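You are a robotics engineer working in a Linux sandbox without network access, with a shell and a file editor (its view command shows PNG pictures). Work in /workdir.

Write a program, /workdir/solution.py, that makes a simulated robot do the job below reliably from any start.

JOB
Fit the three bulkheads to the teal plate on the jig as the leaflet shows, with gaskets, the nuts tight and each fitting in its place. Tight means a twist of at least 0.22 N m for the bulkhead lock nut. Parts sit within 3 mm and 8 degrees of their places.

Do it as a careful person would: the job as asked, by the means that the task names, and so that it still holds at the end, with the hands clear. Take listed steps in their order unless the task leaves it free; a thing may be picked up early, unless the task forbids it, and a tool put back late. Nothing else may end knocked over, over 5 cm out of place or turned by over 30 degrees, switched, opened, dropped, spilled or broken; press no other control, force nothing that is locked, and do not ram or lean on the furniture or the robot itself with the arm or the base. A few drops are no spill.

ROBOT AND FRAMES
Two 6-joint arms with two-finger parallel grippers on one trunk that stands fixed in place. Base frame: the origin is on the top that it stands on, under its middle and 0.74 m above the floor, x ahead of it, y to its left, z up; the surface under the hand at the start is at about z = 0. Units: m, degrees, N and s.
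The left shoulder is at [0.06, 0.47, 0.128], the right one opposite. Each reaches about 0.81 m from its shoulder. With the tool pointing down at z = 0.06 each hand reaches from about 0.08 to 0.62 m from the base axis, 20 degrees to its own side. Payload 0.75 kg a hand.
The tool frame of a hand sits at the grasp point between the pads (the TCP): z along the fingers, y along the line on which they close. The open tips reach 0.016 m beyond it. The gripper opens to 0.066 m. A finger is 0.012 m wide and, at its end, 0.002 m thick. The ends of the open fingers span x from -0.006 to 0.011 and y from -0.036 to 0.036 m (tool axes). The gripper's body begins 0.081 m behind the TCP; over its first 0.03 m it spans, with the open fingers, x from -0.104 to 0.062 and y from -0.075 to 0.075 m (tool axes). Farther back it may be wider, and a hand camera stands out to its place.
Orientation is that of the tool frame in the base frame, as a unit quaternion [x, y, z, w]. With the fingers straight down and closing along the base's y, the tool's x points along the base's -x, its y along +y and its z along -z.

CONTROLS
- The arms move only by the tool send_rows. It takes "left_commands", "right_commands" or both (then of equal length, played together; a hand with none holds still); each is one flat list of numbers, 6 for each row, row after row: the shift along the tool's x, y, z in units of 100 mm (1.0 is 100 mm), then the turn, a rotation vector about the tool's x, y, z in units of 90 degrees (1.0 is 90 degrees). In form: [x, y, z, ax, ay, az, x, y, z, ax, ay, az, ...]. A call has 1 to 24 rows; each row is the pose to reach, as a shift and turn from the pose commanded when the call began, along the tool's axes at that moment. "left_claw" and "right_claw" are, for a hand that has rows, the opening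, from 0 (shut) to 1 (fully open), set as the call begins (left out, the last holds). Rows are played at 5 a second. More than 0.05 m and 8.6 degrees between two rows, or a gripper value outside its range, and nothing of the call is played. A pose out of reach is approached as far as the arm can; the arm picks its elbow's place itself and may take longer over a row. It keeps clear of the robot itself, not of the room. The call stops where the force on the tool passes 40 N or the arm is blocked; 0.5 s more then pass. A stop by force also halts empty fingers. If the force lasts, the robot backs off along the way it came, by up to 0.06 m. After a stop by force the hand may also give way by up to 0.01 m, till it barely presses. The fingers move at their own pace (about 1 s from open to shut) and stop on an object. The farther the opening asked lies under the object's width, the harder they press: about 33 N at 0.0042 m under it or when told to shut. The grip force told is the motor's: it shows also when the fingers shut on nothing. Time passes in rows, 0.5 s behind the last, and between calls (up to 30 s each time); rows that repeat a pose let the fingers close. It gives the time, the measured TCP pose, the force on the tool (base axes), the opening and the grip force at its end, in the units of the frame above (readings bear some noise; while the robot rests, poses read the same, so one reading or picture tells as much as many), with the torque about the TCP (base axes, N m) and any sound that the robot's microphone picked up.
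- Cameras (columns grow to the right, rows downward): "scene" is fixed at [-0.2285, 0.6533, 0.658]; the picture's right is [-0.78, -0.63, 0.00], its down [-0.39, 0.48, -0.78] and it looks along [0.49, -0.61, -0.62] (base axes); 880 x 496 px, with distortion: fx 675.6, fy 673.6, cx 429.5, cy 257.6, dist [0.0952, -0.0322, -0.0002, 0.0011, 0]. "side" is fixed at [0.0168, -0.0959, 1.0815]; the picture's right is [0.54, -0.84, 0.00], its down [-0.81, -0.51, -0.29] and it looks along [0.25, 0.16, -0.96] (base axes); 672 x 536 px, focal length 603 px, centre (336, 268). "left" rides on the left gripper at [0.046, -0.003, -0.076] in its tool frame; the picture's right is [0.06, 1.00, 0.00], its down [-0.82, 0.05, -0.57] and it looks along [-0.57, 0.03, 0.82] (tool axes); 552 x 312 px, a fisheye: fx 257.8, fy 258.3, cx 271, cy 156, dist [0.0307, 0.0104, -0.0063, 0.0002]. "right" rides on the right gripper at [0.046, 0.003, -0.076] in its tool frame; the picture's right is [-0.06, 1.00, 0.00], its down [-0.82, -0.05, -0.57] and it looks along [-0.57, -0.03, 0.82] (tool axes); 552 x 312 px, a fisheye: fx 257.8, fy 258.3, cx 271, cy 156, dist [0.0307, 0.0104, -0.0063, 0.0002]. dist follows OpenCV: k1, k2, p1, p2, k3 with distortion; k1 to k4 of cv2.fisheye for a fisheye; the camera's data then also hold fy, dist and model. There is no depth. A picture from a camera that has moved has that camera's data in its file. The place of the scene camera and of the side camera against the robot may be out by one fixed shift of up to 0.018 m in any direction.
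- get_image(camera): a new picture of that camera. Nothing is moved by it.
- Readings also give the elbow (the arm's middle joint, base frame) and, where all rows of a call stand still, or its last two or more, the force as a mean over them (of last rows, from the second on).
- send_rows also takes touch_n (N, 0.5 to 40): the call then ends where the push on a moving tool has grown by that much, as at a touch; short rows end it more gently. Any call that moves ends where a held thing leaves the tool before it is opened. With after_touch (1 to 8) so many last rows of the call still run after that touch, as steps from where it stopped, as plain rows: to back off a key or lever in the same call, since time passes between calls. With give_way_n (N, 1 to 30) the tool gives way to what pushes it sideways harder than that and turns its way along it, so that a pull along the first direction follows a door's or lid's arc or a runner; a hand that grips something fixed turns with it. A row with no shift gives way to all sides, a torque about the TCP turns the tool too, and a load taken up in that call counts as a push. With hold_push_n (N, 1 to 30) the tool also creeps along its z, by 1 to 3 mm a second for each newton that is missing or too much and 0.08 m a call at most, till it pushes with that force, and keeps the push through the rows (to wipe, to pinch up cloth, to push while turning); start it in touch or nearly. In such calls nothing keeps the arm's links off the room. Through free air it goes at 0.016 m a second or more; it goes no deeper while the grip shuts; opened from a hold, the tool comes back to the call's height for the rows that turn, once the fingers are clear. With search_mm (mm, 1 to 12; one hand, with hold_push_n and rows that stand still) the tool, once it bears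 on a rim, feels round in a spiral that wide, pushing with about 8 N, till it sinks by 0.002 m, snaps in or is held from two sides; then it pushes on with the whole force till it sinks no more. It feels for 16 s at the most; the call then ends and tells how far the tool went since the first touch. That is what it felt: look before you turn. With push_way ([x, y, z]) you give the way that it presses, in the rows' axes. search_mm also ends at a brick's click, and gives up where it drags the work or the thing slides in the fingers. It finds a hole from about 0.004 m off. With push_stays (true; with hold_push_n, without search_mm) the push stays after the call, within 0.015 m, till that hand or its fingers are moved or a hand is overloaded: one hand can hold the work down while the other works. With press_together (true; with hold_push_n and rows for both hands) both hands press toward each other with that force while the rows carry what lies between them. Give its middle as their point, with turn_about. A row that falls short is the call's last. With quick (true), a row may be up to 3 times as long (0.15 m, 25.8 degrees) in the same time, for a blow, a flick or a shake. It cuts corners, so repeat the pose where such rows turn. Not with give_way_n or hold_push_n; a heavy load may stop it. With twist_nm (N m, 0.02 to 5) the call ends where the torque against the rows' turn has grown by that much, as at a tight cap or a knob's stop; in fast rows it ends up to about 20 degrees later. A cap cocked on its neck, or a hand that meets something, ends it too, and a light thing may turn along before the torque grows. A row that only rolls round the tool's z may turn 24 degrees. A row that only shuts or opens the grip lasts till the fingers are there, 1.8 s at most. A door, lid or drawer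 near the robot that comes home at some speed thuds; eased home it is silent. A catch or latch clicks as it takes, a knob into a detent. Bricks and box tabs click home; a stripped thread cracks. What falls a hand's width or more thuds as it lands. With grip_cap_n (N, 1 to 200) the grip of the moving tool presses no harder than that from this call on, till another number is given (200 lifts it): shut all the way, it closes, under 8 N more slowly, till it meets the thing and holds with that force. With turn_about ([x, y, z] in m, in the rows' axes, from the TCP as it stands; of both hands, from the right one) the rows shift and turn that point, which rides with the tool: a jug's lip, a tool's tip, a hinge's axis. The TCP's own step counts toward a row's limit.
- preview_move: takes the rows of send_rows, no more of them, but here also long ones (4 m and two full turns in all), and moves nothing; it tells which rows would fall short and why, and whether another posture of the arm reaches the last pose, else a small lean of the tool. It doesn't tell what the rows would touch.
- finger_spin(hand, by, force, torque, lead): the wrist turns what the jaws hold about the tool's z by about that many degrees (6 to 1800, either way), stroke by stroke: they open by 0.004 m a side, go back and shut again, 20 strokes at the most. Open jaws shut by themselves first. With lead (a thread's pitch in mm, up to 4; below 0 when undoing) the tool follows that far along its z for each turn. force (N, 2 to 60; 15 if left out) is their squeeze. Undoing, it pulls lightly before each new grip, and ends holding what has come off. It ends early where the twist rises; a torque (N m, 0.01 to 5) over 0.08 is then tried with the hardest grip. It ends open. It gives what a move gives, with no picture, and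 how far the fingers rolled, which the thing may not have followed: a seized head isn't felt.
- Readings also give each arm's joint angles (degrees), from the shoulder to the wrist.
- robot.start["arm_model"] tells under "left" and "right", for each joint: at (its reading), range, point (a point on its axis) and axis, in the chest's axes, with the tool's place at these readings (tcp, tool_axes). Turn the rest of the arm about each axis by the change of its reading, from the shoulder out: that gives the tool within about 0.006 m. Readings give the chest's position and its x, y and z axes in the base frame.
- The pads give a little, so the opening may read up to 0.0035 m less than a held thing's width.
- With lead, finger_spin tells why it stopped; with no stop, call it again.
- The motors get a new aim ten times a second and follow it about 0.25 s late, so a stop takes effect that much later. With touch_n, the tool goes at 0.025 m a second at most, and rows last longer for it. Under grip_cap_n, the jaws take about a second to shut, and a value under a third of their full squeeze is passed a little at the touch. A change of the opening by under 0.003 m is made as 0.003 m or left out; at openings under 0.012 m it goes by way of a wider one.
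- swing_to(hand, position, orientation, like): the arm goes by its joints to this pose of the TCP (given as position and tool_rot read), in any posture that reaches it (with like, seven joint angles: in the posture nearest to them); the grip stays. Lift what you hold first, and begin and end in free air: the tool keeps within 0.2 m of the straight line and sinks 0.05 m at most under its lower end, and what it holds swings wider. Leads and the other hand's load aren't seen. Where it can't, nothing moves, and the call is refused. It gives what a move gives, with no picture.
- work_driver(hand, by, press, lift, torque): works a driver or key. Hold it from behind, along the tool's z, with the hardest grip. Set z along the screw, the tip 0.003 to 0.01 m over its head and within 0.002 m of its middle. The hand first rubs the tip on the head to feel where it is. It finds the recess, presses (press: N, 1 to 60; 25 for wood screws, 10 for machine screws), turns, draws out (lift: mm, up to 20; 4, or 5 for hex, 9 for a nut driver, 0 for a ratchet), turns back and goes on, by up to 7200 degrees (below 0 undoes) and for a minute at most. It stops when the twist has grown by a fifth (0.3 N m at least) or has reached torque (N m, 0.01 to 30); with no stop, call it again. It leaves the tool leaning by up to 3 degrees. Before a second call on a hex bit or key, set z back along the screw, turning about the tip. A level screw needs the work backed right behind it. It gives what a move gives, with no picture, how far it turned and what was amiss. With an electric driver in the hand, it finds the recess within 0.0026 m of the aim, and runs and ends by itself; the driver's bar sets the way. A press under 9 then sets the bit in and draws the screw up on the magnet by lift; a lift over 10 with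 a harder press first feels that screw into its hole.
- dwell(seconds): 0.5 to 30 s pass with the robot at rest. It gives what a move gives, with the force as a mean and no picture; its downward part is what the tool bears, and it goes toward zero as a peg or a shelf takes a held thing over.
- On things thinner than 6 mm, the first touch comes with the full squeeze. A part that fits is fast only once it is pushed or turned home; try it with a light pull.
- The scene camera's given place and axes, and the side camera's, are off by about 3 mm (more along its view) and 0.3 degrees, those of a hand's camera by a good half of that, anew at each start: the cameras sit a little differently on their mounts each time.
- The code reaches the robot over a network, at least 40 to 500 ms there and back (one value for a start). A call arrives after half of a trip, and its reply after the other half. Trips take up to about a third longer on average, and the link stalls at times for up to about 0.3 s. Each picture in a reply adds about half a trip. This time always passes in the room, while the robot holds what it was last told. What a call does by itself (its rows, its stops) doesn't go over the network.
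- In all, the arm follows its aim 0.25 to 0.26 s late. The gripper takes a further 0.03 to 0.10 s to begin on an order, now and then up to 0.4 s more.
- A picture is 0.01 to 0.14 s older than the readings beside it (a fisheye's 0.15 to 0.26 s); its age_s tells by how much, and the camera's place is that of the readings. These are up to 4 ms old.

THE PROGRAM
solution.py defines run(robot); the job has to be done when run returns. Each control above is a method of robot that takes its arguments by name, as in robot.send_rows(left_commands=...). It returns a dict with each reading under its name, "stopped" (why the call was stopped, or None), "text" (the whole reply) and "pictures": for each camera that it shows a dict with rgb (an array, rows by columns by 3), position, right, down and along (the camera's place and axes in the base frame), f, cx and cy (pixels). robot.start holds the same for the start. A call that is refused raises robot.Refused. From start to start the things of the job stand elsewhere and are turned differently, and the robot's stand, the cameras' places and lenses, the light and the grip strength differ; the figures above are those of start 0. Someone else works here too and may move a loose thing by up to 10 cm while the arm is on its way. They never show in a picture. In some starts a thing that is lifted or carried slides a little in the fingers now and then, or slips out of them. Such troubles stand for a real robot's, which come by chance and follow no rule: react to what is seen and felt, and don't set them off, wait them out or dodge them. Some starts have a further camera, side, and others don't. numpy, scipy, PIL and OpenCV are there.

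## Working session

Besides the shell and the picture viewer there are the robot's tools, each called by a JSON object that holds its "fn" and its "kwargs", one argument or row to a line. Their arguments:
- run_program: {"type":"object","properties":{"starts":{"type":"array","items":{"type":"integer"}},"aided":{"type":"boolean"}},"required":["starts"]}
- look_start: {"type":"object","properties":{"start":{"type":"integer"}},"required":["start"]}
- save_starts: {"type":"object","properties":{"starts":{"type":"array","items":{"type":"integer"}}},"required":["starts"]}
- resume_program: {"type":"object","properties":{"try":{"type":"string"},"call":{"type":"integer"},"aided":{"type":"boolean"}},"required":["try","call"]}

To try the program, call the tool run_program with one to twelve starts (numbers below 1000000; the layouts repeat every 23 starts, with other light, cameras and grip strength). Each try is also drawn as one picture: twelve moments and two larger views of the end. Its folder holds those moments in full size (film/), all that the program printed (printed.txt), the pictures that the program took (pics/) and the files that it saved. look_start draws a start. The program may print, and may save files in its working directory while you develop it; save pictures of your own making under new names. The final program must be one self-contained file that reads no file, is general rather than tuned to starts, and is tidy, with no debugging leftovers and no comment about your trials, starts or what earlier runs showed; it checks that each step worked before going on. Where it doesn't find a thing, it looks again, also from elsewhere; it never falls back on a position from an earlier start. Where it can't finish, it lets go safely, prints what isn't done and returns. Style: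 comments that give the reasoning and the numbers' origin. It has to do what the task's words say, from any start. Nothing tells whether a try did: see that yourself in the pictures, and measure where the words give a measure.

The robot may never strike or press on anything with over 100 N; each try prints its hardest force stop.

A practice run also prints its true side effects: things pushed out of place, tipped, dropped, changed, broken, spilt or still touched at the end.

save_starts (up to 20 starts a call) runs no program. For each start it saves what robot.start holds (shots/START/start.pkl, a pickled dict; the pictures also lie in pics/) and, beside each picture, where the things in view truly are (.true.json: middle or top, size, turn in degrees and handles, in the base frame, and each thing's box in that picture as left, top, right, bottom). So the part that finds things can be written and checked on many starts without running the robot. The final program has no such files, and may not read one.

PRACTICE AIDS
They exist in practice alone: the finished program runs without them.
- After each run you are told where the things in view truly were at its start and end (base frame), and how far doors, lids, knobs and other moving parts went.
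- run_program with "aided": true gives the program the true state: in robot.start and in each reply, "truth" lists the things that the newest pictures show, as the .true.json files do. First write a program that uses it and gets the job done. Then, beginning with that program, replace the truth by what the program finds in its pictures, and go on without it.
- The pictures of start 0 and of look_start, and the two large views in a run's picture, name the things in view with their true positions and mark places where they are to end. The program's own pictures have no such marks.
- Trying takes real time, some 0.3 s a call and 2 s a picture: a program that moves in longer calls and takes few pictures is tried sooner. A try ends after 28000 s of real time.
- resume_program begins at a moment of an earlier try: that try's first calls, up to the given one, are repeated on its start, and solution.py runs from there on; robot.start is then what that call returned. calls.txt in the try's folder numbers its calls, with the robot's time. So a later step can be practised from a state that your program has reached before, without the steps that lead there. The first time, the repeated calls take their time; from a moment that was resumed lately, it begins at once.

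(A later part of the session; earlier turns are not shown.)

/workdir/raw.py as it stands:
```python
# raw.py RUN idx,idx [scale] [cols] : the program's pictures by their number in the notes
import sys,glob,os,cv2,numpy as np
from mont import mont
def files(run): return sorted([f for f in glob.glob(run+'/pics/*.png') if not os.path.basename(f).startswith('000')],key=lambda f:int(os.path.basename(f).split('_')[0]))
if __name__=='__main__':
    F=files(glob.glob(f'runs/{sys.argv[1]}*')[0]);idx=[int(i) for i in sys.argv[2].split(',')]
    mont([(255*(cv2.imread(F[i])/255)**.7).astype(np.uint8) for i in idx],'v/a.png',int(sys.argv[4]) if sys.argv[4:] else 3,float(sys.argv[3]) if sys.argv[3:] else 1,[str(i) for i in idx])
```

```bash
cd /workdir && cat src/e_plan.py && cat src/b_shapes.py
```

```text
# ---------------------------------------------------------------- how to take and carry things

# How a kind is held: the height of the fingertips over its underside and its width there (mm),
# the turns (degrees) that look the same in its seat, and how far the hand may lean there.
# Nuts are spun and fittings pushed along the fingers, so for them it may not lean.
Handling = namedtuple("Handling", "tips width symmetry leans")
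HANDLING = dict(bulkhead=Handling(13, 27.7, 60, (0, 15, 30)), gasket=Handling(0.5, 7.5, 15, (0, 15, 30)),
                plate=Handling(0, 58, 180, (0, 15, 30, 40)), nut=Handling(6.5, 40, 15, (0,)),
                barb=Handling(50, 17.7, 15, (0,)), pipe=Handling(76, 28.5, 15, (0,)), valve=Handling(69, 29, 360, (0,)))
FOOT = Handling(15, 20, 15, ())  # a toppled fitting may also be moved by its foot
Plan = namedtuple("Plan", "rating arm grip goal seats")  # the tool in the part's frame, and the part at its goal
WALL = 18 * MM  # from a gasket's middle to the middle of its wall
RAISING = (55, -45, 65, -55, 75)  # leans for standing a part up: the rest of the right angle is the lean of the pick
ROOMY = 12 * MM  # more clearance than this is not worth having


def column(x, y, radius, top):
    """Points on the lid of an upright cylinder."""
    grid = np.mgrid[-radius:radius:0.008, -radius:radius:0.008].reshape(2, -1).T
    return np.insert(grid[norm(grid) < radius] + [x, y], 2, top, 1)


# The trunk's foot and pole, and the arms' feet and waists, as the pictures show them.
ROBOT = np.vstack([column(0, 0, 0.057, 0.04), column(0, 0, 0.04, 0.1), column(-0.02, 0, 0.03, 0.15)]
                  + [column(0.06, y, radius, top) for y in (0.47, -0.47) for radius, top in ((0.1, 0.02), (0.06, 0.15))])


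def hand_boxes(gap):
    """Boxes (tool frame; least and greatest x, |y| and z) round the fingers, rail, mount and camera."""
    pad = gap / 2 / MM
    fingers = [[[-1 - 0.34 * up, pad, -200], [10 + 0.21 * up, pad + 2 + 0.4 * up, 16 - low]]
               for low, up in ((0, 10), (10, 22), (22, 40), (40, 62))]
    return np.array(fingers + [[[-35, 0, -200], [35, 75, -48]], [[-104, 0, -200], [0, 32, -81]], [[0, 0, -200], [62, 24, -60]]]) * MM


def clearance(T, boxes, obstacles):
    """How near the boxes come to an obstacle with the tool at T."""
    near = apply(inverse(T), obstacles[norm(obstacles - apply(T, -0.05 * Z)) < 0.19])
    near[:, 1] = abs(near[:, 1])
    return min(norm(np.maximum(np.maximum(low - near, near - high), 0)).min(initial=1) for low, high in boxes)


def off_the_waist(arm, T):
    """The robot keeps a bar across the fingers about 0.148 m from its waist's axis; so preview_move tells."""
    bar = apply(T, np.linspace([0, -23, -43], [0, 23, -43], 5) * MM) - arm.shoulder * [1, 1, 0] - 41 * MM * Z
    return norm(np.maximum(bar, [-FAR, -FAR, 0])).min() - 0.148


def lying(part):
    """Whether it has to be stood up. A gasket is taken the same way however it leans."""
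    return not upright(part) and part.kind != "gasket"


def opening(part):
    """11 mm to spare on either side, or half of that where a finger goes inside a gasket."""
    return min(OPEN, (HANDLING[part.kind].width + (11 if part.kind == "gasket" else 22)) * MM)


def grips(part, lean):
    """Tool poses in the part's frame that hold it with the fingers leaning so far from its axis."""
    if part.kind == "plate":
        spins = (0, 180)
    elif part.kind == "valve" and upright(part):  # the fingers keep off the handle
        spins = [side + spin for side in (0, 180) for spin in (0, -15, 15, -30, 30)]
    else:
        spins = range(0, 360, 15)
    # A gasket goes oval between the fingers, so it is taken by its wall, with one finger inside.
    # A nut has to be on the axis that the wrist spins about.
    shifts, heights = dict(gasket=(WALL * Y, -WALL * Y), nut=(TIPS * X,)).get(part.kind, (0,)), [HANDLING[part.kind].tips]
    if lying(part):  # the fingers cross its axis, nearer to its end, and have to get well past it
        shifts, heights = (6 * MM * Z,), [min(heights[0] + 11, part.height / MM - 6)]
        heights += [FOOT.tips] * (part.kind in FITTINGS and abs(lean) >= 90)
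    return [pointing_down(height * MM * Z, spin * DEG, lean * DEG) @ pose(shift - TIPS)
            for spin in spins for shift in shifts for height in heights]


def turned(T, step):
    return [T @ pose(turn=turn * DEG * Z) for turn in range(0, 360, step)]


class Planner:
    """Chooses arms, grips, ways and places that keep the hand clear of everything."""

    def __init__(self, scene):
        self.scene, self.arms = scene, scene.arms
        self.ridge = 0.0  # heading of the ridge that the gaskets lie on
        self.barred = []  # tool poses to which the robot would not go

    def obstacles(self, but=(), rim=20 * MM):
        """Points on all that is known to stand about. The plate's rest is 20 mm high, the other boards 8."""
        parts = [part for part in [self.scene.jig] + self.scene.built + self.scene.loose if part and part not in but]
        boards = [self.scene.boards(rim)] if rim and self.scene.jig else []
        return np.vstack([ROBOT, self.scene.leaflet] + [part.points() for part in parts] + boards)

    @staticmethod
    def rater(arm, gap, obstacles):
        """A function that rates tool poses: by their clearance, less a little for awkward postures."""
        boxes, known = hand_boxes(gap), {}
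        body = np.array([[x, y, box_[1, 2]] for box_ in boxes[4:] for x in box_[:, 0] for y in (box_[1, 1], -box_[1, 1])])

        def rate(T):
            key = (T + 1e-7).round(4).tobytes()
            if key not in known:
                known[key] = -1
                if arm.reaches(T) and arm.reaches(raised(T, 0.045)) and apply(T, body)[:, 2].min() > 10 * MM:
                    q = arm.unchain(T)
                    room = min(clearance(T, boxes, obstacles), off_the_waist(arm, T), ROOMY)
                    awkward = (q[5] / (150 * DEG)) ** 2 + (q[3] / (60 * DEG)) ** 2 + 1.5 * (norm(arm.wrist(q)) / STEADY) ** 20
                    known[key] = room / ROOMY - 0.1 * awkward if room > 2 * MM else -1
            return known[key]
        return rate

    def pickups(self, arm, part, lean):
        """Rated grips by which the arm can take the part where it lies."""
        on_board = part.kind in LEVELS and part.T[2, 3] > 10 * MM and not part.perched
        if part.kind == "gasket" and on_board:
            part.T = pose(part.T[:3, 3], self.ridge * Z)
        rim = None if on_board or part.perched else (20 if part.kind == "bulkhead" else 8) * MM
        rate, rated = self.rater(arm, opening(part), self.obstacles([part], rim)), []
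        for grip in grips(part, lean):
            T = part.T @ grip
            across_ridge = part.kind != "gasket" or not on_board or abs(grip[1, 1]) > 0.999
            barred = any(norm(twist_between(T, other) / np.repeat([20 * MM, 25 * DEG], 3)) < 1 for other in self.barred)
            level = abs(T[2, 1]) < np.sin(12 * DEG)
            if part.kind == "gasket" and not level:  # the fingers may slope with it, if the lower one is off the table
                level = abs(T[2, 1]) < np.sin(35 * DEG) and apply(T, TIPS)[2] - abs(T[2, 1]) * opening(part) / 2 > 1 * MM
            if level and T[2, 2] < -np.cos(47 * DEG) and across_ridge and not barred and rate(T) > -1:
                rated.append((rate(T) - abs(lean) / 50, grip))
        return sorted(rated, key=lambda entry: -entry[0])

    @staticmethod
    def serves(arm, T):
        """Whether the arm is to work on the jig at T: steadily, or for want of a nearer one."""
        return arm.reaches(T) and (norm(arm.wrist(arm.unchain(T))) < STEADY or arm.side * T[1, 3] > 0)

    def to_seat(self, arm, part, grips, seat):
        """The ways to set the part into its seat with these rated grips."""
        low = [self.scene.jig] + [other for other in self.scene.built if other.kind not in FITTINGS]
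        rate, goals = self.rater(arm, opening(part), self.obstacles([part] + low, None)), turned(seat, HANDLING[part.kind].symmetry)
        return [Plan(rating + rate(goal @ grip), arm, grip, goal, True) for rating, grip in grips for goal in goals
                if -grip[2, 2] > np.cos((max(HANDLING[part.kind].leans) + 14) * DEG) and rate(goal @ grip) > -1
                and self.serves(arm, goal @ grip)]

    def spots(self, part):
        """Bare places on the table, the roomy ones between the arms first."""
        seen, _, bare = self.scene.votes
        obstacles = self.obstacles([part])
        blocked = np.vstack([obstacles[obstacles[:, 2] < 0.1], TOP[(bare < 0.3 * seen) | (seen == 0)]])[:, :2]
        spots = np.mgrid[0.06:0.42:0.015, -0.42:0.43:0.015, 0:1].reshape(3, -1).T
        room = cKDTree(blocked).query(spots[:, :2])[0]
        if part.kind == "plate":  # it is put down across the robot, as it lay
            room = np.min([cKDTree(blocked).query(spots[:, :2] + [0, y])[0] for y in np.linspace(-0.1, 0.1, 7)], 0) - 5 * MM
        order = np.argsort(0.15 * abs(spots[:, 1]) - np.minimum(room, 0.06))
        return spots[order][room[order] > 33 * MM]

    def to_spot(self, arm, part, grips, seat=None):
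        """The ways to stand the part on the first spot where the hand has room and an arm could take it on to the seat."""
        def takes_on(other, spot):
            handling = HANDLING[part.kind]
            start, end = (pointing_down(at + (handling.tips + 40) * MM * Z, -other.side * 80 * DEG, max(handling.leans) * DEG / 2)
                          for at in (spot, seat[:3, 3]))
            return other.reaches(raised(start, 0.04)) and self.serves(other, end)

        rate = self.rater(arm, opening(part), self.obstacles([part]))
        for spot in self.spots(part) if grips else ():
            if norm((spot - arm.shoulder)[:2]) < 0.75 and (seat is None or any(takes_on(other, spot) for other in self.arms)):
                goals = turned(pose(spot, 90 * DEG * Z), 180 if part.kind == "plate" else 30)
                plans = [Plan(rating + rate(goal @ grip), arm, grip, goal, False)
                         for rating, grip in grips[:6] for goal in goals if rate(goal @ grip) > 0.3]
                if plans:
                    return plans
        return []

    def to_lie(self, arm, part, grips):
        """The ways to lay a toppled part down again so that the arm has room to stand it up."""
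        obstacles = self.obstacles([part])
        rate = self.rater(arm, opening(part), obstacles)
        rest = pose(-np.r_[part.centre()[:2], part.points()[:, 2].min()]) @ part.T
        for spot in self.spots(part)[::7] if grips else ():
            plans = []
            for turn in range(0, 360, 30) if 0.2 < norm((spot - arm.shoulder)[:2]) < 0.5 else ():
                laid = Part(part.kind, pose(spot, turn * DEG * Z) @ rest)
                ways = [Plan(rating + rate(laid.T @ grip), arm, grip, laid.T, False) for rating, grip in grips if rate(laid.T @ grip) > 0.3]
                if ways and cKDTree(laid.points()[:, :2]).query(obstacles[:, :2])[0].min() > 25 * MM:
                    plans += ways * any(self.to_spot(arm, laid, self.pickups(arm, laid, lean)) for lean in RAISING[:2])
            if plans:
                return plans
        return []

    def for_loose(self, part, seat):
        """The best plan to take a part to its seat; else to hand it over or stand it up on the table; else None."""
        plans = [plan for arm in self.arms for lean in (() if lying(part) else HANDLING[part.kind].leans)
                 for plan in self.to_seat(arm, part, self.pickups(arm, part, lean), seat)]
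        for onward in (seat, None):
            for lean in RAISING if lying(part) else (0, 15, -15, 30, -30, -40):
                plans = plans or [plan for arm in self.arms for plan in self.to_spot(arm, part, self.pickups(arm, part, lean), onward)]
        for lean in (90, -90, 75, -75, 105, -105) if lying(part) else ():
            plans = plans or [plan for arm in self.arms for plan in self.to_lie(arm, part, self.pickups(arm, part, lean))]
        return max(plans, key=lambda plan: plan.rating, default=None)

    def for_held(self, arm, seat, to_seat=True):
        """The same for a part as it sits in the fingers."""
        part, grips = arm.held, [(0, inverse(arm.hold))]
        plans = to_seat and self.to_seat(arm, part, grips, seat)
        if arm.hold[2, 2] < -np.cos((max(RAISING) + 8) * DEG):
            plans = plans or self.to_spot(arm, part, grips, seat) or self.to_spot(arm, part, grips)
        plans = plans or self.to_lie(arm, part, grips)
        if not plans and part.kind == "plate":  # on a crowded table only its own rest has room for it
            plans = [Plan(0, arm, inverse(arm.hold), part.origin, False)]
        return max(plans, key=lambda plan: plan.rating, default=None)

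    def for_shove(self, part):
        """An arm, and the poses between which its shut fingers push the part 60 mm toward more room; else None."""
        points, obstacles = part.points(), self.obstacles([part], 8 * MM)
        # The obstacles as walls down to the table, from a little under their tops: the part may rest on those.
        near = obstacles[norm((obstacles - part.centre())[:, :2]) < 0.17]
        walls = cKDTree(np.vstack([near - down * MM * Z for down in range(4, 150, 3)]))
        ways = [T[:3, 0] for T in turned(np.eye(4), 15)]
        rooms = np.array([[walls.query(points + far * MM * way, distance_upper_bound=0.05)[0].min() for far in (15, 30, 45, 60)]
                          for way in ways])
        ground = cKDTree(obstacles[:, :2])  # a hand needs room round the part at every height
        open_ends = rooms[:, -1].clip(max=0.05) + [ground.query((points + 60 * MM * way)[:, :2])[0].min() for way in ways]
        raters = [(arm, self.rater(arm, 0, obstacles), self.rater(arm, 0, np.vstack([obstacles, points]))) for arm in self.arms]
        for way in (ways[k] for k in np.argsort(-open_ends) if rooms[k].min() > 2 * MM):
            shoves = []
            for height in np.interp([0.3, 0.5, 0.7], [0, 1], [points[:, 2].min(), points[:, 2].max()]):
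                upper = points[points[:, 2] > height]
                behind = upper.mean(0) + (((upper - upper.mean(0)) @ way).min() - 16 * MM) * way
                for turn, lean in np.mgrid[0:360:30, 0:41:20].reshape(2, -1).T:
                    start = pointing_down(np.r_[behind[:2], height], turn * DEG, lean * DEG) @ pose(-TIPS)
                    path = [pose(far * MM * way) @ start for far in (12, 24, 48, 72)]
                    shoves += [(min(map(rate, path)) + rate_start(start) - lean / 100 - 10 * height, arm, start, path[-1])
                               for arm, rate, rate_start in raters if rate_start(start) > 0 and min(map(rate, path)) > 0]
            if shoves:
                return max(shoves, key=lambda entry: entry[0])[1:]
        return None

    def way(self, arm, T):
        """The lowest route to T that keeps the hand and its load clear, or else the clearest."""
        # A tall fitting that stands loose may have been moved by 0.1 m since it was last seen.
        tall = [column(*part.T[:2, 3], 0.1, part.height)[::3] for part in self.scene.loose if part.kind in FITTINGS and upright(part)]
        boxes, obstacles, rated = hand_boxes(OPEN), np.vstack([self.obstacles()] + tall), []
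        load = apply(arm.hold, arm.held.cloud) if arm.held else TIPS[None]
        if arm.held:
            boxes = np.r_[boxes, [[[load[:, 0].min(), 0, -0.2], [load[:, 0].max(), abs(load[:, 1]).max(), load[:, 2].max()]]]]
        for height in np.arange(0.08, 0.32, 0.03):
            for reach in (0.6, 0.42, 0.33):
                route = arm.route(T, height, reach)
                room = min((min(clearance(T, boxes, obstacles), apply(T, load)[:, 2].min()) for T in map(arm.tool, route[1])), default=1)
                if room > 22 * MM:
                    return route
                rated.append((room, route))
        return max(rated, key=lambda entry: entry[0])[1]


# ---------------------------------------------------------------- shapes (sizes given in mm)

# Typical colours, for a table of (185, 183, 175). "shade" is the inside of the valve or of a nut.
PALETTE = dict(table=(185, 183, 175), wood=(175, 140, 100), orange=(190, 95, 35), red=(175, 60, 40),
               teal=(55, 140, 132), black=(42, 42, 44), grey=(80, 82, 88), blue=(35, 65, 135),
               white=(215, 213, 208), shade=(110, 108, 104), bore=(36, 38, 44))
COLOUR = {name: number for number, name in enumerate(PALETTE)}
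LOG_COLOUR = np.log(np.array(list(PALETTE.values())) + 8.0)
MURKY = np.isin(list(PALETTE), ("black", "grey", "shade"))  # gloss and shadow make these alike
FAR = 9.0  # the depth of a ray that hits nothing


class Circle:
    def __init__(self, diameter, x=0):
        self.radius, self.centre = diameter / 2 * MM, np.array([x * MM, 0])

    def span(self, eye, rays):
        """The depths at which rays enter and leave the outline, seen along z."""
        off = eye[:2] - self.centre
        a, b = np.maximum((rays[:, :2] ** 2).sum(1), 1e-12), rays[:, :2] @ off
        root = b * b - a * (off @ off - self.radius ** 2)
        half = np.sqrt(np.maximum(root, 0))
        return np.where(root > 0, (-b - half) / a, FAR), np.where(root > 0, (half - b) / a, -FAR)

    def rim(self, spacing):
        """Points on the outline and its directions there."""
        turns = np.linspace(0, 2 * np.pi, max(16, int(2 * np.pi * self.radius / spacing)), endpoint=False)
        out = np.c_[np.cos(turns), np.sin(turns)]
        return self.centre + self.radius * out, out[:, ::-1] * [-1, 1]

    def uprights(self, eye):
        """Where the upright edges of the silhouette stand."""
        off = eye[:2] - self.centre
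        if norm(off) < 1.2 * self.radius:
            return np.zeros((0, 2))
        turns = np.arctan2(off[1], off[0]) + np.array([1, -1]) * np.arccos(self.radius / norm(off))
        return self.centre + self.radius * np.c_[np.cos(turns), np.sin(turns)]


class Polygon:
    """Convex and anticlockwise; the methods are those of Circle."""

    def __init__(self, corners):
        self.corners = np.array(corners) * MM
        self.sides = np.roll(self.corners, -1, 0) - self.corners
        self.normals = unit(self.sides[:, ::-1] * [1, -1])

    def span(self, eye, rays):
        slope = rays[:, :2] @ self.normals.T + 1e-12
        depth = (self.normals * (self.corners - eye[:2])).sum(1) / slope
        return np.where(slope < 0, depth, -FAR).max(1), np.where(slope > 0, depth, FAR).min(1)

    def rim(self, spacing):
        points = [np.linspace(corner, corner + side, int(norm(side) / spacing) + 3)[1:-1]
                  for corner, side in zip(self.corners, self.sides)]
        return np.vstack(points), np.repeat(unit(self.sides), [len(p) for p in points], 0)

    def uprights(self, eye):
        return self.corners


def hexagon(flats, x=0):
    turns = (np.arange(6) + 0.5) * 60 * DEG
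    return Polygon(np.c_[np.cos(turns), np.sin(turns)] * flats / np.sqrt(3) + [x, 0])


def box(length, width, x=0):
    return Polygon(np.array([[1, -1], [1, 1], [-1, 1], [-1, -1]]) * [length / 2, width / 2] + [x, 0])


class Solid:
    """An outline drawn up from z0 to z1, less its holes."""

    def __init__(self, colour, z0, z1, outer, *holes):
        # The inner walls of the valve and of the jig's pockets lie in deep shade.
        self.colour, self.inner = COLOUR[colour], COLOUR[dict(white="shade", orange="black").get(colour, colour)]
        self.z0, self.z1, self.outer, self.holes = z0 * MM, z1 * MM, outer, holes
        spacing = (6 if len(outer.rim(3 * MM)[0]) > 100 else 3) * MM
        rims = [outer.rim(spacing)] + [hole.rim(3 * MM) for hole in holes]
        flat, ways = (np.vstack(column) for column in zip(*rims))
        self.points = np.vstack([np.insert(flat, 2, z, 1) for z in (self.z0, self.z1)])
        self.ways = np.tile(np.insert(ways, 2, 0, 1), (2, 1))

    def hit(self, eye, rays):
        """Depth and colour of what each ray meets first."""
        # Seen from nearly above, the side of a black flange mirrors the ground and only its top shows.
        mirrors = self.colour == COLOUR["black"] and self.z0 == 0 and norm(eye[:2]) < 0.5 * eye[2]
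        ends = (np.array([[self.z1 - 0.01 * MM if mirrors else self.z0], [self.z1]]) - eye[2]) / (rays[:, 2] + 1e-12)
        near, far = self.outer.span(eye, rays)
        near, far = np.maximum(near, ends.min(0)), np.minimum(far, ends.max(0))
        colour = np.full(len(rays), self.colour)
        for hole in self.holes:
            enter, leave = hole.span(eye, rays)
            inside = (enter <= near) & (near < leave)
            near[inside], colour[inside] = leave[inside], self.inner
        return np.where((0 < near) & (near < far), near, FAR), colour

    def edges(self, eye):
        """Points that may lie on an edge as seen from the eye, and the edge's direction."""
        feet = self.outer.uprights(eye)
        heights = np.arange(self.z0 + 1.5 * MM, self.z1 - 1 * MM, 3 * MM)
        points = np.c_[np.repeat(feet, len(heights), 0), np.tile(heights, len(feet))]
        return np.vstack([self.points, points]), np.vstack([self.ways, np.tile(Z, (len(points), 1))])


def turned_part(colour, stages, *holes):
    """Round stages, each a diameter and the height where it ends."""
    floors = [0] + [top for _, top in stages]
    return [Solid(colour, floor, top, Circle(diameter), *holes) for floor, (diameter, top) in zip(floors, stages)]


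# Measured from close pictures. Each origin is in the middle of the underside; the long things
# lie along x, and the valve's handle is at +x. Deep bores are left out: they are as dark as their rims.
PITCH = 85
STATIONS = (-PITCH, 0, PITCH)
SHAPES = dict(
    jig=[Solid("wood", 0, 18, box(280, 88.7))]
    + [Solid("orange", 18, 24, hexagon(54, x), hexagon(46, x)) for x in STATIONS],
    bulkhead=[Solid("black", 0, 8.5, hexagon(44.2)), Solid("black", 8.5, 32, Circle(27.5))],
    gasket=turned_part("red", [(44, 4)], Circle(30)),
    plate=[Solid("teal", 0, 8, box(250, 58), *[Circle(31, x) for x in STATIONS])],
    nut=turned_part("black", [(45.6, 3), (41, 15)]) + [Solid("shade", z, z + 0.1, Circle(30.5)) for z in (-0.1, 15)],
    barb=turned_part("grey", [(20.4, 29), (30, 43), (18, 67), (16, 73)]) + [Solid("bore", 73, 73.1, Circle(11.8))],
    pipe=turned_part("blue", [(20.4, 71), (28.5, 95)]),
    valve=turned_part("white", [(20.4, 26), (28, 44.5), (36, 64), (32, 66)])
    + [Solid("shade", 66, 66.5, Circle(21.3)), Solid("white", 66, 88, Circle(28.5), Circle(21.3)),
       Solid("white", 47, 57, box(9, 9.5, 21.5)), Solid("red", 31, 78, box(8, 10.4, 29.7))])


class Part:
    def __init__(self, kind, T, perched=False):
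        self.kind, self.T, self.solids = kind, T, SHAPES[kind]
        self.perched = perched  # it lies on something whose height and slope are not known
        self.origin = None  # where it was picked up
        self.seat, self.felt = None, False  # once built: its pose on the jig, and that it was felt to be home
        self.cloud = np.vstack([solid.points for solid in self.solids])
        self.middle = (self.cloud.min(0) + self.cloud.max(0)) / 2
        self.radius = norm(self.cloud - self.middle).max() + 2 * MM
        self.height = self.cloud[:, 2].max()
        # The share of its outline that a picture bore out, and what is fair: white hardly shows on the table.
        self.score, self.fair, self.distance = 0.0, 0.45 if kind == "valve" else 0.6, FAR

    def seen_in(self, view):
        self.distance = norm(self.centre() - view.eye)
        return self

    def worth(self):
        """A near picture tells more than a far one."""
        return self.score - self.fair - self.distance

    def centre(self):
        return apply(self.T, self.middle)

    def points(self):
        return apply(self.T, self.cloud)


def cast(parts, eye, rays):
    """Depth, colour and index of the part that each ray meets first."""
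    depth, colour, who = np.full(len(rays), FAR), np.zeros(len(rays), int), np.full(len(rays), -1)
    for index, part in enumerate(parts):
        off = part.centre() - eye
        near = np.nonzero(off @ off - (rays @ off) ** 2 < part.radius ** 2)[0]
        own_eye, own_rays = apply(inverse(part.T), eye), rays[near] @ part.T[:3, :3]
        for solid in part.solids if len(near) else []:
            its_depth, its_colour = solid.hit(own_eye, own_rays)
            nearer = its_depth < depth[near]
            hits = near[nearer]
            depth[hits], colour[hits], who[hits] = its_depth[nearer], its_colour[nearer], index
    return depth, colour, who
```

```bash
cd /workdir && ls runs | tail -20 && sed -n 415,520p runs/047_start2034/calls.txt | cut -c1-220
```

```text
040_start1020
040_start1021
040_start1022
042_start1018
043_start1016
044_start1016
046_start1016
047_start2024
047_start2025
047_start2026
047_start2027
047_start2028
047_start2029
047_start2030
047_start2031
047_start2032
047_start2033
047_start2034
047_start2039
049_start2034
415 677.0 s get_image
416 681.5 s send_rows
417 685.1 s send_rows
418 688.5 s send_rows
419 691.9 s send_rows
420 692.0 s get_image
421 694.2 s send_rows
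422 694.3 s get_image
423 695.7 s send_rows
424 696.9 s send_rows
425 698.2 s send_rows
426 699.8 s send_rows
427 701.0 s send_rows
428 702.4 s send_rows
429 704.4 s send_rows
430 705.8 s send_rows
431 707.0 s send_rows
432 708.1 s send_rows
433 710.2 s send_rows
434 712.2 s send_rows
435 712.2 s get_image
436 713.8 s send_rows
437 718.0 s send_rows
438 718.1 s get_image
439 720.0 s send_rows
440 721.5 s send_rows
441 722.9 s send_rows
442 724.1 s send_rows
443 725.5 s send_rows
444 726.7 s send_rows
445 727.9 s send_rows
446 729.1 s send_rows
447 730.3 s send_rows
448 731.5 s send_rows
449 732.7 s send_rows
450 732.8 s get_image
451 734.1 s send_rows
452 735.9 s send_rows
453 737.1 s send_rows
454 738.3 s send_rows
455 740.1 s send_rows
456 741.4 s send_rows
457 743.1 s send_rows
458 744.5 s send_rows
459 745.7 s send_rows
460 747.0 s send_rows
461 748.2 s send_rows
462 749.6 s send_rows
463 749.7 s get_image
464 751.0 s send_rows
465 752.2 s send_rows
466 753.4 s send_rows
467 754.6 s send_rows
468 755.8 s send_rows
469 757.6 s send_rows
470 758.8 s send_rows
471 760.0 s send_rows
472 761.6 s send_rows
473 762.9 s send_rows
474 764.5 s send_rows
475 765.7 s send_rows
476 765.8 s get_image
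477 767.3 s send_rows
478 768.7 s send_rows
479 769.9 s send_rows
480 771.3 s send_rows
481 772.5 s send_rows
482 773.9 s send_rows
483 775.1 s send_rows
484 776.3 s send_rows
485 777.7 s send_rows
486 778.9 s send_rows
487 780.4 s send_rows
488 781.5 s send_rows
489 781.6 s get_image
490 783.0 s send_rows
491 784.2 s send_rows
492 786.0 s send_rows
493 787.8 s send_rows
494 789.6 s send_rows
495 790.8 s send_rows
496 793.6 s send_rows
497 795.2 s send_rows
498 796.5 s send_rows
499 797.6 s send_rows
500 801.9 s send_rows
501 805.2 s send_rows
502 806.5 s send_rows
503 807.8 s send_rows
504 809.0 s send_rows
505 810.8 s send_rows
506 812.0 s send_rows
507 813.2 s send_rows
508 814.4 s send_rows
509 815.6 s send_rows
510 817.4 s send_rows
511 818.6 s send_rows
512 820.0 s send_rows
513 821.2 s send_rows
514 827.8 s send_rows
515 831.2 s send_rows
516 832.8 s send_rows
517 834.0 s send_rows
518 835.4 s send_rows
519 836.6 s send_rows
520 837.9 s send_rows
```

```bash
cd /workdir && sed -n 900,940p runs/047_start2026/calls.txt | cut -c1-260; cat src/x22.py src/x_dev.py; cat mk.py mko.py
```

```text
900 1539.3 s send_rows
901 1540.5 s send_rows
902 1542.3 s send_rows
903 1544.2 s send_rows
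904 1546.0 s send_rows
905 1547.8 s send_rows
906 1549.0 s send_rows
907 1550.7 s send_rows
908 1552.7 s send_rows
909 1554.4 s send_rows
910 1554.5 s get_image
911 1558.7 s send_rows
912 1558.8 s get_image
913 1561.1 s send_rows
914 1561.2 s get_image
915 1562.7 s send_rows
916 1564.1 s send_rows
917 1565.3 s send_rows
918 1567.6 s send_rows
919 1569.6 s send_rows
920 1571.7 s send_rows
921 1571.8 s get_image
922 1573.7 s send_rows
923 1577.3 s send_rows
924 1580.7 s send_rows
925 1580.8 s get_image
926 1582.8 s send_rows
927 1584.6 s send_rows
928 1585.9 s send_rows
929 1587.7 s send_rows
930 1588.9 s send_rows
931 1590.5 s send_rows
932 1592.5 s send_rows
933 1593.9 s send_rows
934 1597.8 s send_rows
935 1601.2 s send_rows
936 1605.4 s send_rows
937 1609.4 s send_rows
938 1609.5 s get_image
939 1615.7 s send_rows
940 1615.8 s get_image
_step=Arm.step
def step(self,s):
    q=self.q.copy();_step(self,s);note('step',s/DEG*10,'got',(self.q-q)/DEG*10,'lag',self.extra_lag.ravel()/DEG*10)
Arm.step=step
_settle=Arm.settle
def settle(self,T,point=0*Z,*a):
    n=len(DEV['log']);w=lambda:twist_between(self.tool()@pose(point),T@pose(point))/np.repeat([MM,DEG],3);w0=w()
    _settle(self,T,point,*a);note('settle',len(DEV['log'])-n,w0,w())
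Arm.settle=settle
def body(job):
    r=job.robot.dwell(seconds=0.5)
    for a in job.arms:
        a.absorb(r,True)
    try:
        for kind,k in STEPS[len(job.scene.built):][:1]:
            job.fit_part(kind,k)
        print('ALL DONE')
    except Trouble as t: print('FAILED',t);note('FAILED',str(t))
def run(robot): dev_run(robot,body)


# ================================================================ development hooks
import pickle, traceback, gzip
np.set_printoptions(precision=1, suppress=True, linewidth=200)
DEV = dict(log=[], views=[], job=None, quiet=True)
def heading_of(T): return f"h{np.arctan2(T[0,1]*-1,T[1,1])/DEG:.0f}/l{np.arccos(np.clip(-T[2,2],-1,1))/DEG:.0f}"
def fmt(a):
    if isinstance(a,(float,np.floating)): return f"{a:.2f}"
    if isinstance(a,(np.ndarray,list)):
        a=np.asarray(a,float); return '['+' '.join(f"{x:.3f}" if len(a)==3 and abs(a).max()<.7 and abs(a).max()>.05 and abs(a[2])<.2 else f"{x:.1f}" for x in a)+']'
    return str(a)
def note(*a):
    line=f"#{len(DEV['log'])+DEV.get('base',0)} p{len(DEV['views'])-1} "+' '.join(fmt(x) for x in a)
    open('notes.txt','a').write(line+'\n')
    if not DEV['quiet']: print(line)
class Recorder:
    def __init__(s, robot): s.robot=robot; s.start=robot.start; s.Refused=robot.Refused
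    def __getattr__(s, name):
        def call(**k):
            try: r=getattr(s.robot,name)(**k)
            except s.robot.Refused as e:
                DEV['log'].append((name,k,str(e))); raise
            DEV['log'].append((name,k,{**r,'pictures':{h:{a:b for a,b in p.items() if a!='rgb'} for h,p in r.get('pictures',{}).items()}}))
            if r.get('stopped'): note('STOP',name,r['stopped'])
            return r
        return call
import types
def flush():
    v=DEV.pop('last',None)
    if v: DEV['views'][-1].snap=(v.T.copy(),[(p.kind,p.T.copy(),p.score) for p in DEV['job'].scene.everything()])
_photo=Scene.photo
def photo(self, arm):
    flush();v=_photo(self,arm); DEV['last']=v; DEV['views'].append(types.SimpleNamespace(call=len(DEV['log']),arm=arm,q=v.q,gap=v.gap)); return v
Scene.photo=photo
_play=Arm.play
def play(self,*a,**k): flush(); return _play(self,*a,**k)
Arm.play=play
def dump(robot):
    flush()
    pickle.dump((robot.start,DEV['log'],[(v.call,v.arm.name,v.q,v.gap,getattr(v,'snap',None),v.arm.mount) for v in DEV['views']]),open('log.pkl','wb'))
ARM_STATE=('errors','extra_lag','q','gap','aim','aim_known','mount','given_mount','hold','grip_gap')
def checkpoint(job,label):
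    P=lambda p:p and {k:v for k,v in vars(p).items() if k in('kind','T','score','distance','seat','perched','tight')}
    S=job.scene
    st=dict(arms=[{**{k:getattr(a,k) for k in ARM_STATE},'held':P(a.held),'parked':a in job.parked} for a in job.arms],jig=P(S.jig),loose=[P(p) for p in S.loose],built=[P(p) for p in S.built],
            leaflet=S.leaflet,votes=S.votes.astype(np.uint8),doubt=S.doubt,ridge=job.planner.ridge,label=label,pictures={h:p for h,p in job.robot.start['pictures'].items() if h in('left','right')})
    pickle.dump(st,open(f'ck{len(DEV["log"])+DEV.get("base",0)}.pkl','wb'))
_fit_part=Job.fit_part
def fit_part(self,*a):
    checkpoint(self,a);note('==',*a);return _fit_part(self,*a)
Job.fit_part=fit_part
CHECKPOINT=None
def dev_run(robot, body):
    robot=Recorder(robot)
    if CHECKPOINT:
        import base64
        st=pickle.loads(gzip.decompress(base64.b64decode(CHECKPOINT[1])));DEV['base']=CHECKPOINT[0]
        robot.start={**st['readings'],**robot.start,'pictures':st['pictures']}
    DEV['job']=job=Job(robot);DEV['label']=None
    if CHECKPOINT:
        def P(d):
            if d: p=Part(d['kind'],d['T']);vars(p).update(d);return p
        for a,d in zip(job.arms,st['arms']):
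            for k in ARM_STATE: setattr(a,k,d.get(k,0))
            a.held=P(d['held'])
            if d['parked']: job.parked.add(a)
        S=job.scene;S.jig=P(st['jig']);S.loose=[P(d) for d in st['loose']];S.built=[P(d) for d in st['built']]
        S.jig.solids=S.jig.solids+[Solid('black',18,18.1,hexagon(46,x)) for x in STATIONS[:min(3,len(S.built))]]
        S.leaflet,S.votes,S.doubt,job.planner.ridge,DEV['label']=st['leaflet'],st['votes'].astype(float),st['doubt'],st['ridge'],st['label']
    try: body(job)
    except Exception: print(traceback.format_exc()[-500:]);open('notes.txt','a').write(traceback.format_exc())
    checkpoint(job,None);dump(robot)
def tr(view,name='gasket',full=False):
    r=DEV['log'][view.call-1][2];c=view.arm.tool()[:3,3]
    t=[t for t in r.get('truth',[]) if NAMES.get(t['name'])==name]
    t=min(t,key=lambda t:norm(np.array(t['centre'])-c)) if t else None
    return t and (str(t) if full else f"{name} {t['centre']} tilt {t.get('tilt')} yaw {t.get('turn',t.get('yaw'))}")
NAMES={'bulkhead plate':'plate','small bulkhead':'bulkhead','bulkhead gasket':'gasket','drain valve':'valve','overflow pipe':'pipe','return barb':'barb','bulkhead lock nut':'nut'}
# mk.py xN [RUN CALL] : builds solution.py, with the state saved at that call of that run
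import sys,glob,pickle,gzip,base64
code=''.join(open(f).read() for f in sorted(glob.glob('src/[a-h]_*.py')))+open('src/x_dev.py').read()+open(f'src/{sys.argv[1]}.py').read()
if sys.argv[2:]:
    run=glob.glob(f'runs/{sys.argv[2]}*')[0];st=pickle.load(open(f'{run}/ck{sys.argv[3]}.pkl','rb'))
    st['readings']={k:v for k,v in pickle.load(open(run+'/log.pkl','rb'))[0].items() if k.startswith(('left_','right_'))}
    code+=f"\nCHECKPOINT=({sys.argv[3]},{base64.b64encode(gzip.compress(pickle.dumps(st)))!r})\n";print(run,st['label'])
open('solution.py','w').write(code);compile(code,'s','exec')
# mko.py RUN NBUILT xN : dev build that resumes a run without a log, from an offline look at its first sweep
import sys,gzip,base64
from off import *
run,n,x=sys.argv[1],int(sys.argv[2]),sys.argv[3]
o=Off(run);o.begin();S=o.S;loose=list(S.loose);o.build(n)
kinds={k for k,_ in STEPS[:n+int(x=="x20")]};S.loose=[p for p in loose if p.kind not in kinds]
P=lambda p:p and {k:v for k,v in vars(p).items() if k in('kind','T','score','distance','seat','perched','tight')}
ARM_STATE=('errors','extra_lag','q','gap','aim','aim_known','mount','given_mount','hold','grip_gap')
st=dict(arms=[{**{k:getattr(a,k) for k in ARM_STATE},'held':None,'parked':False} for a in o.job.arms],jig=P(S.jig),loose=[P(p) for p in S.loose],built=[P(p) for p in S.built],
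        leaflet=S.leaflet,votes=S.votes.astype(np.uint8),doubt=S.doubt,ridge=o.P.ridge,label=None,pictures={h:p for h,p in o.start['pictures'].items() if h in('left','right')},
        readings={k:v for k,v in o.start.items() if k.startswith(('left_','right_'))})
code=''.join(open(f).read() for f in sorted(glob.glob('src/[a-h]_*.py')))+open('src/x_dev.py').read()+open(f'src/{x}.py').read()
code+=f"\nCHECKPOINT=(0,{base64.b64encode(gzip.compress(pickle.dumps(st)))!r})\n"
open('solution.py','w').write(code);compile(code,'s','exec');print([say(p) for p in S.loose])
```

```bash
cd /workdir && cat pm.py; ls runs/047_start2026 runs/047_start2026/pics | head -20; ls runs/047_start2026/pics | wc -l; grep -n get_image runs/047_start2026/calls.txt | awk '{print NR-1": "$0}' | sed -n '150,200p' | tr '\n' ';'; cat runs/049_start2034/notes.txt | tail -70 | cut -c1-200
```

```text
# pm.py RUN a b [cols] [scale]: montage of the program's pictures a..b (index into get_image calls)
from dev import *
import raw
run=glob.glob(f'/workdir/runs/{sys.argv[1]}*')[0];F=raw.files(run)
calls=[int(l.split()[0]) for l in open(run+'/calls.txt') if 'get_image' in l];F=F[-len(calls):]
idx=[int(i) for i in sys.argv[2].split(',')] if ',' in sys.argv[2] else list(range(*map(int,sys.argv[2].split(':'))))
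sc=float(sys.argv[4]) if len(sys.argv)>4 else .6
mont([cv2.resize(cv2.imread(F[i]),None,fx=sc,fy=sc,interpolation=cv2.INTER_AREA) for i in idx],'v/a.png',int(sys.argv[3]),1,[f"{i%len(F)} c{calls[i]} {F[i].split('_')[-1][0]}" for i in idx])
print(len(F))
runs/047_start2026:
calls.txt
film
film.png
pics
printed.txt
solution.py

runs/047_start2026/pics:
000_left.json
000_left.png
000_right.json
000_right.png
000_scene.json
000_scene.png
000_side.json
000_side.png
006_left.json
006_left.png
009_left.json
408
149: 1000:1000 1772.2 s get_image;150: 1004:1004 1781.1 s get_image;151: 1006:1006 1783.7 s get_image;152: 1008:1008 1787.5 s get_image;153: 1010:1010 1792.7 s get_image;154: 1012:1012 1796.4 s get_image;155: 1016:1016 1807.9 s get_image;156: 1018:1018 1810.3 s get_image;157: 1020:1020 1812.9 s get_image;158: 1022:1022 1816.1 s get_image;159: 1026:1026 1857.3 s get_image;160: 1028:1028 1860.3 s get_image;161: 1030:1030 1862.7 s get_image;162: 1032:1032 1868.0 s get_image;163: 1034:1034 1871.2 s get_image;164: 1036:1036 1875.0 s get_image;165: 1038:1038 1878.6 s get_image;166: 1041:1041 1887.5 s get_image;167: 1043:1043 1890.5 s get_image;168: 1047:1047 1901.6 s get_image;169: 1049:1049 1904.6 s get_image;170: 1051:1051 1907.6 s get_image;171: 1053:1053 1911.4 s get_image;172: 1055:1055 1916.5 s get_image;173: 1057:1057 1920.9 s get_image;174: 1059:1059 1923.5 s get_image;175: 1062:1062 1931.1 s get_image;176: 1064:1064 1934.3 s get_image;177: 1069:1069 1963.7 s get_image;178: 1071:1071 1966.9 s get_image;179: 1073:1073 2000.7 s get_image;180: 1075:1075 2003.5 s get_image;181: 1077:1077 2006.3 s get_image;182: 1079:1079 2008.9 s get_image;183: 1082:1082 2015.5 s get_image;184: 1084:1084 2018.3 s get_image;185: 1086:1086 2022.3 s get_image;186: 1089:1089 2028.6 s get_image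;187: 1092:1092 2037.8 s get_image;188: 1096:1096 2047.7 s get_image;189: 1098:1098 2051.5 s get_image;190: 1100:1100 2055.2 s get_image;191: 1102:1102 2058.4 s get_image;192: 1104:1104 2062.4 s get_image;193: 1106:1106 2067.2 s get_image;194: 1108:1108 2071.0 s get_image;195: 1110:1110 2074.4 s get_image;196: 1112:1112 2076.8 s get_image;197: 1116:1116 2104.2 s get_image;198: 1118:1118 2106.4 s get_image;199: 1136:1136 2131.9 s get_image;#28 p4 step [-0.2 0.0 0.0 0.0 1.2 0.0] got [-0.2 0.0 -0.5 -0.1 0.4 -1.0] lag [0.2 -0.2 0.0 0.0 -1.4 0.2 0.3 0.0 0.0 0.0 1.0 0.9]
#29 p4 step [0.0 0.0 0.0 0.0 1.3 0.0] got [-0.3 0.1 -3.5 -0.1 3.5 0.0] lag [0.2 -0.2 0.0 0.0 -1.4 0.2 0.3 0.0 0.0 0.0 -0.4 0.9]
#30 p4 step [0.4 2.5 0.0 0.0 1.3 0.0] got [1.3 4.7 -2.8 0.1 5.3 0.0] lag [0.2 -0.2 0.0 0.0 -1.4 0.2 -0.3 -1.3 0.0 0.0 -2.8 0.9]
#31 p4 step [-0.9 0.0 0.0 0.0 -1.1 0.0] got [-0.1 0.1 -0.9 -0.0 0.1 0.0] lag [0.7 -0.2 0.0 0.0 -0.7 0.2 -0.3 -1.3 0.0 0.0 -2.8 0.9]
#32 p4 step [-0.8 0.0 0.0 0.0 0.0 0.0] got [-0.8 0.3 -0.3 0.1 -1.4 -1.0] lag [0.6 -0.2 0.0 0.0 -0.7 0.2 -0.3 -1.3 0.0 0.0 -2.8 0.9]
#33 p4 step [0.0 0.0 0.0 0.0 1.6 2.5] got [-0.0 -0.2 0.2 1.0 -0.2 2.0] lag [0.6 -0.2 0.0 0.0 -0.7 0.2 -0.3 -1.3 0.0 0.0 -1.7 1.2]
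#34 p4 step [-0.4 0.0 0.0 0.0 1.6 0.0] got [-1.4 -0.2 0.2 -0.1 0.3 -1.0] lag [0.1 -0.2 0.0 0.0 -0.7 0.2 -0.3 -1.3 0.0 0.0 -0.9 1.2]
#35 p4 step [1.0 0.0 0.0 0.0 1.1 0.0] got [0.1 -0.0 0.0 0.0 0.0 0.0] lag [0.1 -0.2 0.0 0.0 -0.7 0.2 0.3 -1.3 0.0 0.0 -0.2 1.2]
#35 p4 settle 12 [0.9 -0.7 0.2 0.2 0.2 0.1] [-0.9 -0.2 0.0 0.6 -0.0 -0.0]
#36 p5 jig score 0.85 [-0.175 0.257 -0.117]
#36 p5 line up [-0.9 -0.3 0.4 0.7 -0.0 -0.1]
#37 p5 step [0.8 0.0 0.0 0.0 1.3 0.0] got [2.1 -0.3 1.0 0.0 0.1 0.0] lag [0.1 -0.2 0.0 0.0 -0.7 0.2 -0.5 -1.3 0.0 0.0 0.5 1.2]
#38 p5 step [-1.2 0.0 0.0 0.0 0.0 0.0] got [-1.7 -0.1 -0.2 0.1 -0.1 -1.0] lag [-0.2 -0.2 0.0 0.0 -0.7 0.2 -0.5 -1.3 0.0 0.0 0.5 1.2]
#38 p5 settle 2 [-0.9 -0.3 0.4 0.7 -0.0 -0.1] [-0.4 -0.1 0.4 0.7 -0.0 -0.2]
#39 p6 jig score 0.84 [-0.210 0.207 -0.158]
#39 p6 line up [-0.3 -0.1 0.5 0.8 -0.0 -0.2]
#40 p6 press 0 [0.3 0.1 4.4 -0.2 0.3 0.2] [-1.3 -0.7 -4.3]
#41 p6 press 0 [0.9 0.8 3.8 0.3 -0.2 0.2] [2.0 4.2 3.7]
#42 p6 inserted 0.84
#43 p6 settle 0 [-0.6 -0.1 -0.7 0.3 -0.0 -0.0] [-0.6 -0.1 -0.7 0.3 -0.0 -0.0]
#44 p6 stroke 169.10 0.06 40.30 [1.0 1.4]
#46 p6 step [-0.4 1.6 0.0 0.0 2.6 0.0] got [-0.6 0.1 0.1 0.1 5.5 -1.0] lag [-0.3 -0.2 0.0 0.0 -0.7 0.2 -0.5 -0.4 0.0 0.0 -1.2 1.2]
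#47 p6 step [0.2 1.6 0.0 0.0 -3.0 0.0] got [0.1 0.2 -0.1 -0.3 -1.1 0.0] lag [-0.3 -0.2 0.0 0.0 0.4 0.2 -0.5 0.4 0.0 0.0 -1.2 1.2]
#48 p6 step [0.2 1.4 0.0 0.0 -1.8 0.0] got [0.3 0.3 2.2 -1.9 -4.9 0.0] lag [-0.3 -0.2 0.0 0.0 -1.4 0.2 -0.5 1.1 0.0 0.0 -1.2 1.2]
#48 p6 settle 3 [0.0 -1.1 -1.5 0.1 -0.0 0.0] [-0.6 0.0 0.1 0.4 0.1 -0.1]
#49 p6 stroke 338.70 0.05 39.20 [0.3 1.6]
#51 p6 step [-2.0 -2.5 10.4 0.6 -10.5 -2.1] got [-1.8 -0.5 9.6 -0.3 -12.1 -4.0] lag [-0.2 0.9 0.0 0.0 -2.4 -0.9 -0.5 1.1 0.5 0.5 -1.2 1.2]
#52 p6 step [0.0 -1.5 0.0 0.0 2.6 2.5] got [-0.2 -0.0 2.5 0.3 -3.1 2.0] lag [-0.2 1.8 0.0 0.0 -2.4 -0.9 -0.5 1.1 0.5 0.5 2.1 1.6]
#53 p6 step [0.2 -2.8 0.0 0.0 2.8 0.0] got [0.6 -4.1 1.8 -2.1 -0.1 2.0] lag [-0.2 1.0 0.0 0.0 -2.4 -0.9 -0.8 1.1 0.5 0.5 3.9 1.6]
#53 p6 settle 3 [1.3 -1.3 -3.1 0.3 -0.0 -0.0] [-0.4 -0.2 -0.3 -0.3 0.4 0.1]
#54 p6 stroke 507.90 0.08 40.20 [0.4 0.7]
#56 p6 step [-1.1 2.9 1.6 1.5 1.2 -1.5] got [-0.4 3.1 3.1 1.9 3.1 -1.0] lag [0.2 1.0 0.0 0.0 -2.4 -0.6 -0.8 1.0 -0.4 0.3 2.7 1.6]
#57 p6 step [-0.8 -1.0 0.0 0.0 -3.7 0.0] got [0.2 -0.0 -5.5 -0.9 -0.4 0.0] lag [0.8 1.6 0.0 0.0 -0.4 -0.6 -0.8 1.0 -0.4 0.3 2.7 1.6]
#58 p6 step [-0.7 2.0 0.0 0.0 3.1 0.0] got [-0.0 1.5 0.3 -1.4 7.5 0.0] lag [1.2 1.6 0.0 0.0 -0.4 -0.6 -0.8 1.3 -0.4 0.3 0.1 1.6]
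#59 p6 step [-0.1 0.0 0.0 0.0 -4.6 0.0] got [0.4 -0.6 0.3 -1.8 -5.9 2.0] lag [1.6 1.6 0.0 0.0 -1.2 -0.6 -0.8 1.3 -0.4 0.3 0.1 1.6]
#59 p6 settle 4 [0.1 -1.5 -3.4 -0.5 0.3 0.0] [-0.2 -0.3 -0.7 0.2 0.3 0.0]
#60 p6 stroke 677.40 0.05 39.50 [0.5 1.0]
#62 p6 step [-0.7 2.7 0.0 0.0 1.5 0.0] got [-1.7 3.4 0.2 0.1 1.4 -1.0] lag [1.0 1.6 0.0 0.0 -1.2 -0.6 -0.8 0.9 -0.4 0.3 0.1 1.6]
#62 p6 settle 1 [0.4 -0.9 -2.5 0.1 0.2 -0.0] [-0.8 0.4 0.6 0.6 0.1 0.1]
#63 p6 stroke 847.10 0.08 39.70 [0.1 1.2]
#65 p6 step [-0.6 2.2 0.0 0.0 1.7 0.0] got [-1.9 3.6 0.1 0.1 2.4 -2.0] lag [0.2 1.6 0.0 0.0 -1.2 -0.6 -0.8 0.0 -0.4 0.3 -0.3 1.6]
#66 p6 step [1.3 -1.3 0.0 0.0 -1.1 0.0] got [1.1 -0.3 -0.5 0.0 -2.9 1.0] lag [0.2 2.2 0.0 0.0 -2.3 -0.6 -0.7 0.0 -0.4 0.3 -0.3 1.6]
#66 p6 settle 2 [0.3 -0.9 -2.1 0.3 0.3 -0.0] [-0.4 -0.7 0.7 0.5 0.2 -0.0]
#67 p6 stroke 1016.60 0.05 40.30 [-0.3 1.6]
#69 p6 step [-1.1 2.0 0.0 0.0 1.4 0.0] got [-1.0 3.0 -0.1 -0.0 2.7 -2.0] lag [0.3 2.2 0.0 0.0 -2.3 -0.6 -0.7 -0.6 -0.4 0.3 -1.1 1.6]
#70 p6 step [-1.9 -6.9 10.9 4.6 -14.0 -1.9] got [-0.8 -5.5 8.8 3.7 -16.4 -3.0] lag [0.9 3.0 0.0 0.0 -3.0 -1.3 -0.7 -0.6 0.8 0.9 -1.1 1.6]
#71 p6 step [-0.8 0.0 0.0 0.0 4.8 0.0] got [-1.7 -0.2 -2.0 0.1 6.1 -2.0] lag [0.4 3.0 0.0 0.0 -3.0 -1.3 -0.7 -0.6 0.8 0.9 -1.9 1.6]
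#72 p6 step [0.9 1.1 0.0 0.0 1.1 3.7] got [0.1 2.7 -2.5 -0.9 3.2 3.0] lag [0.4 3.0 0.0 0.0 -3.0 -1.3 -0.2 -1.5 0.8 0.9 -3.0 2.0]
#73 p6 step [1.1 0.0 0.0 0.0 0.7 0.0] got [1.9 -0.1 -0.1 -1.0 -0.0 0.0] lag [0.4 3.0 0.0 0.0 -3.0 -1.3 -0.7 -1.5 0.8 0.9 -2.6 2.0]
#73 p6 settle 5 [0.8 -0.9 -1.9 0.6 0.3 -0.0] [0.2 -0.4 -0.0 0.5 0.1 -0.2]
#74 p6 STOP send_rows stopped in row 14 (right hand): the torque grew by the amount asked; the commanded pose is now the measured one
#74 p6 stroke 1103.00 -0.14 39.50 [0.2 1.4]
#76 p6 step [-0.9 1.1 0.0 0.0 0.7 0.0] got [-0.4 0.1 -0.5 -0.1 -3.5 -7.0] lag [0.7 3.0 0.0 0.0 -3.0 -1.3 -0.7 -0.9 0.8 0.9 -0.0 2.0]
#77 p6 step [-0.5 1.2 0.0 0.0 4.8 6.4] got [-0.1 -0.7 1.5 1.0 2.7 2.0] lag [1.0 3.0 0.0 0.0 -3.0 -1.3 -0.7 0.2 0.8 0.9 1.2 4.0]
#78 p6 step [-0.8 1.2 0.0 0.0 0.4 3.6] got [-1.0 -0.5 1.7 -0.0 -2.6 -2.0] lag [0.8 3.0 0.0 0.0 -3.0 -1.3 -0.7 1.2 0.8 0.9 3.1 4.0]
#79 p6 step [0.2 0.0 0.0 0.0 1.2 5.7] got [-0.2 -0.6 0.3 -0.0 -0.3 0.0] lag [0.8 3.0 0.0 0.0 -3.0 -1.3 -0.4 1.2 0.8 0.9 4.0 4.0]
#80 p6 step [0.5 1.1 0.0 0.0 1.0 5.7] got [-0.2 -0.2 -0.3 -0.1 -0.6 -1.0] lag [0.8 3.0 0.0 0.0 -3.0 -1.3 -0.0 2.0 0.8 0.9 4.0 4.0]
#81 p6 step [0.7 1.4 0.0 0.0 2.0 6.8] got [0.2 -0.1 -0.2 0.1 -0.1 1.0] lag [0.8 3.0 0.0 0.0 -3.0 -1.3 0.2 2.9 0.8 0.9 4.0 4.0]
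#82 p6 step [0.4 1.6 0.0 0.0 2.3 5.7] got [-0.4 -0.5 -2.0 0.9 5.2 -1.0] lag [0.8 3.0 0.0 0.0 -3.0 -1.3 0.7 4.0 0.8 0.9 2.2 4.0]
#83 p6 step [0.1 -1.1 8.0 1.0 -9.9 5.5] got [0.3 -14.9 8.8 3.1 -13.2 -2.0] lag [0.8 -3.0 0.0 0.0 -3.0 -1.3 0.6 4.0 0.3 -0.4 2.2 4.0]
#84 p6 step [-0.2 13.8 -0.8 -2.1 3.4 7.5] got [-1.8 6.0 -3.4 -2.9 5.5 2.0] lag [-0.1 -3.0 -1.5 -0.5 -3.0 -1.3 0.6 4.0 0.3 -0.4 1.0 4.0]
#85 p6 step [1.6 7.8 2.6 0.8 -2.1 5.5] got [2.1 1.4 -0.1 1.0 -0.2 2.0] lag [-0.1 -3.0 -1.5 -0.5 -1.8 -1.3 0.2 4.0 1.9 -0.5 1.0 4.0]
#86 p6 step [-0.5 6.5 2.6 -0.2 -1.9 3.5] got [-0.0 -0.2 2.2 1.0 -3.8 -4.0] lag [0.2 -3.0 -1.5 0.3 -2.9 -1.3 0.2 4.0 2.2 -0.5 1.0 4.0]
#87 p6 step [-0.5 6.6 0.5 -1.2 1.8 7.5] got [-0.9 1.6 0.5 -0.9 2.8 1.0] lag [-0.0 -3.0 -1.5 0.4 -2.9 -1.3 0.2 4.0 2.2 -0.5 0.4 4.0]
#87 p6 settle 12 [0.7 -0.6 -1.0 0.5 0.1 -0.0] [-0.3 -0.1 -4.6 -0.4 0.1 -0.6]
#89 p6 tighten 0.18 39.00
#90 p6 tighten 0.40 39.00
#95 p7 jig score 0.77 [-0.8 -2.3 -1.5]
#95 p7 at seat [9.2 9.3 9.5 6.0 2.6 0.0]
#95 p7 placed nut 0.92 [0.0 -0.0 0.6 -1.0 -0.7 -0.0]
```

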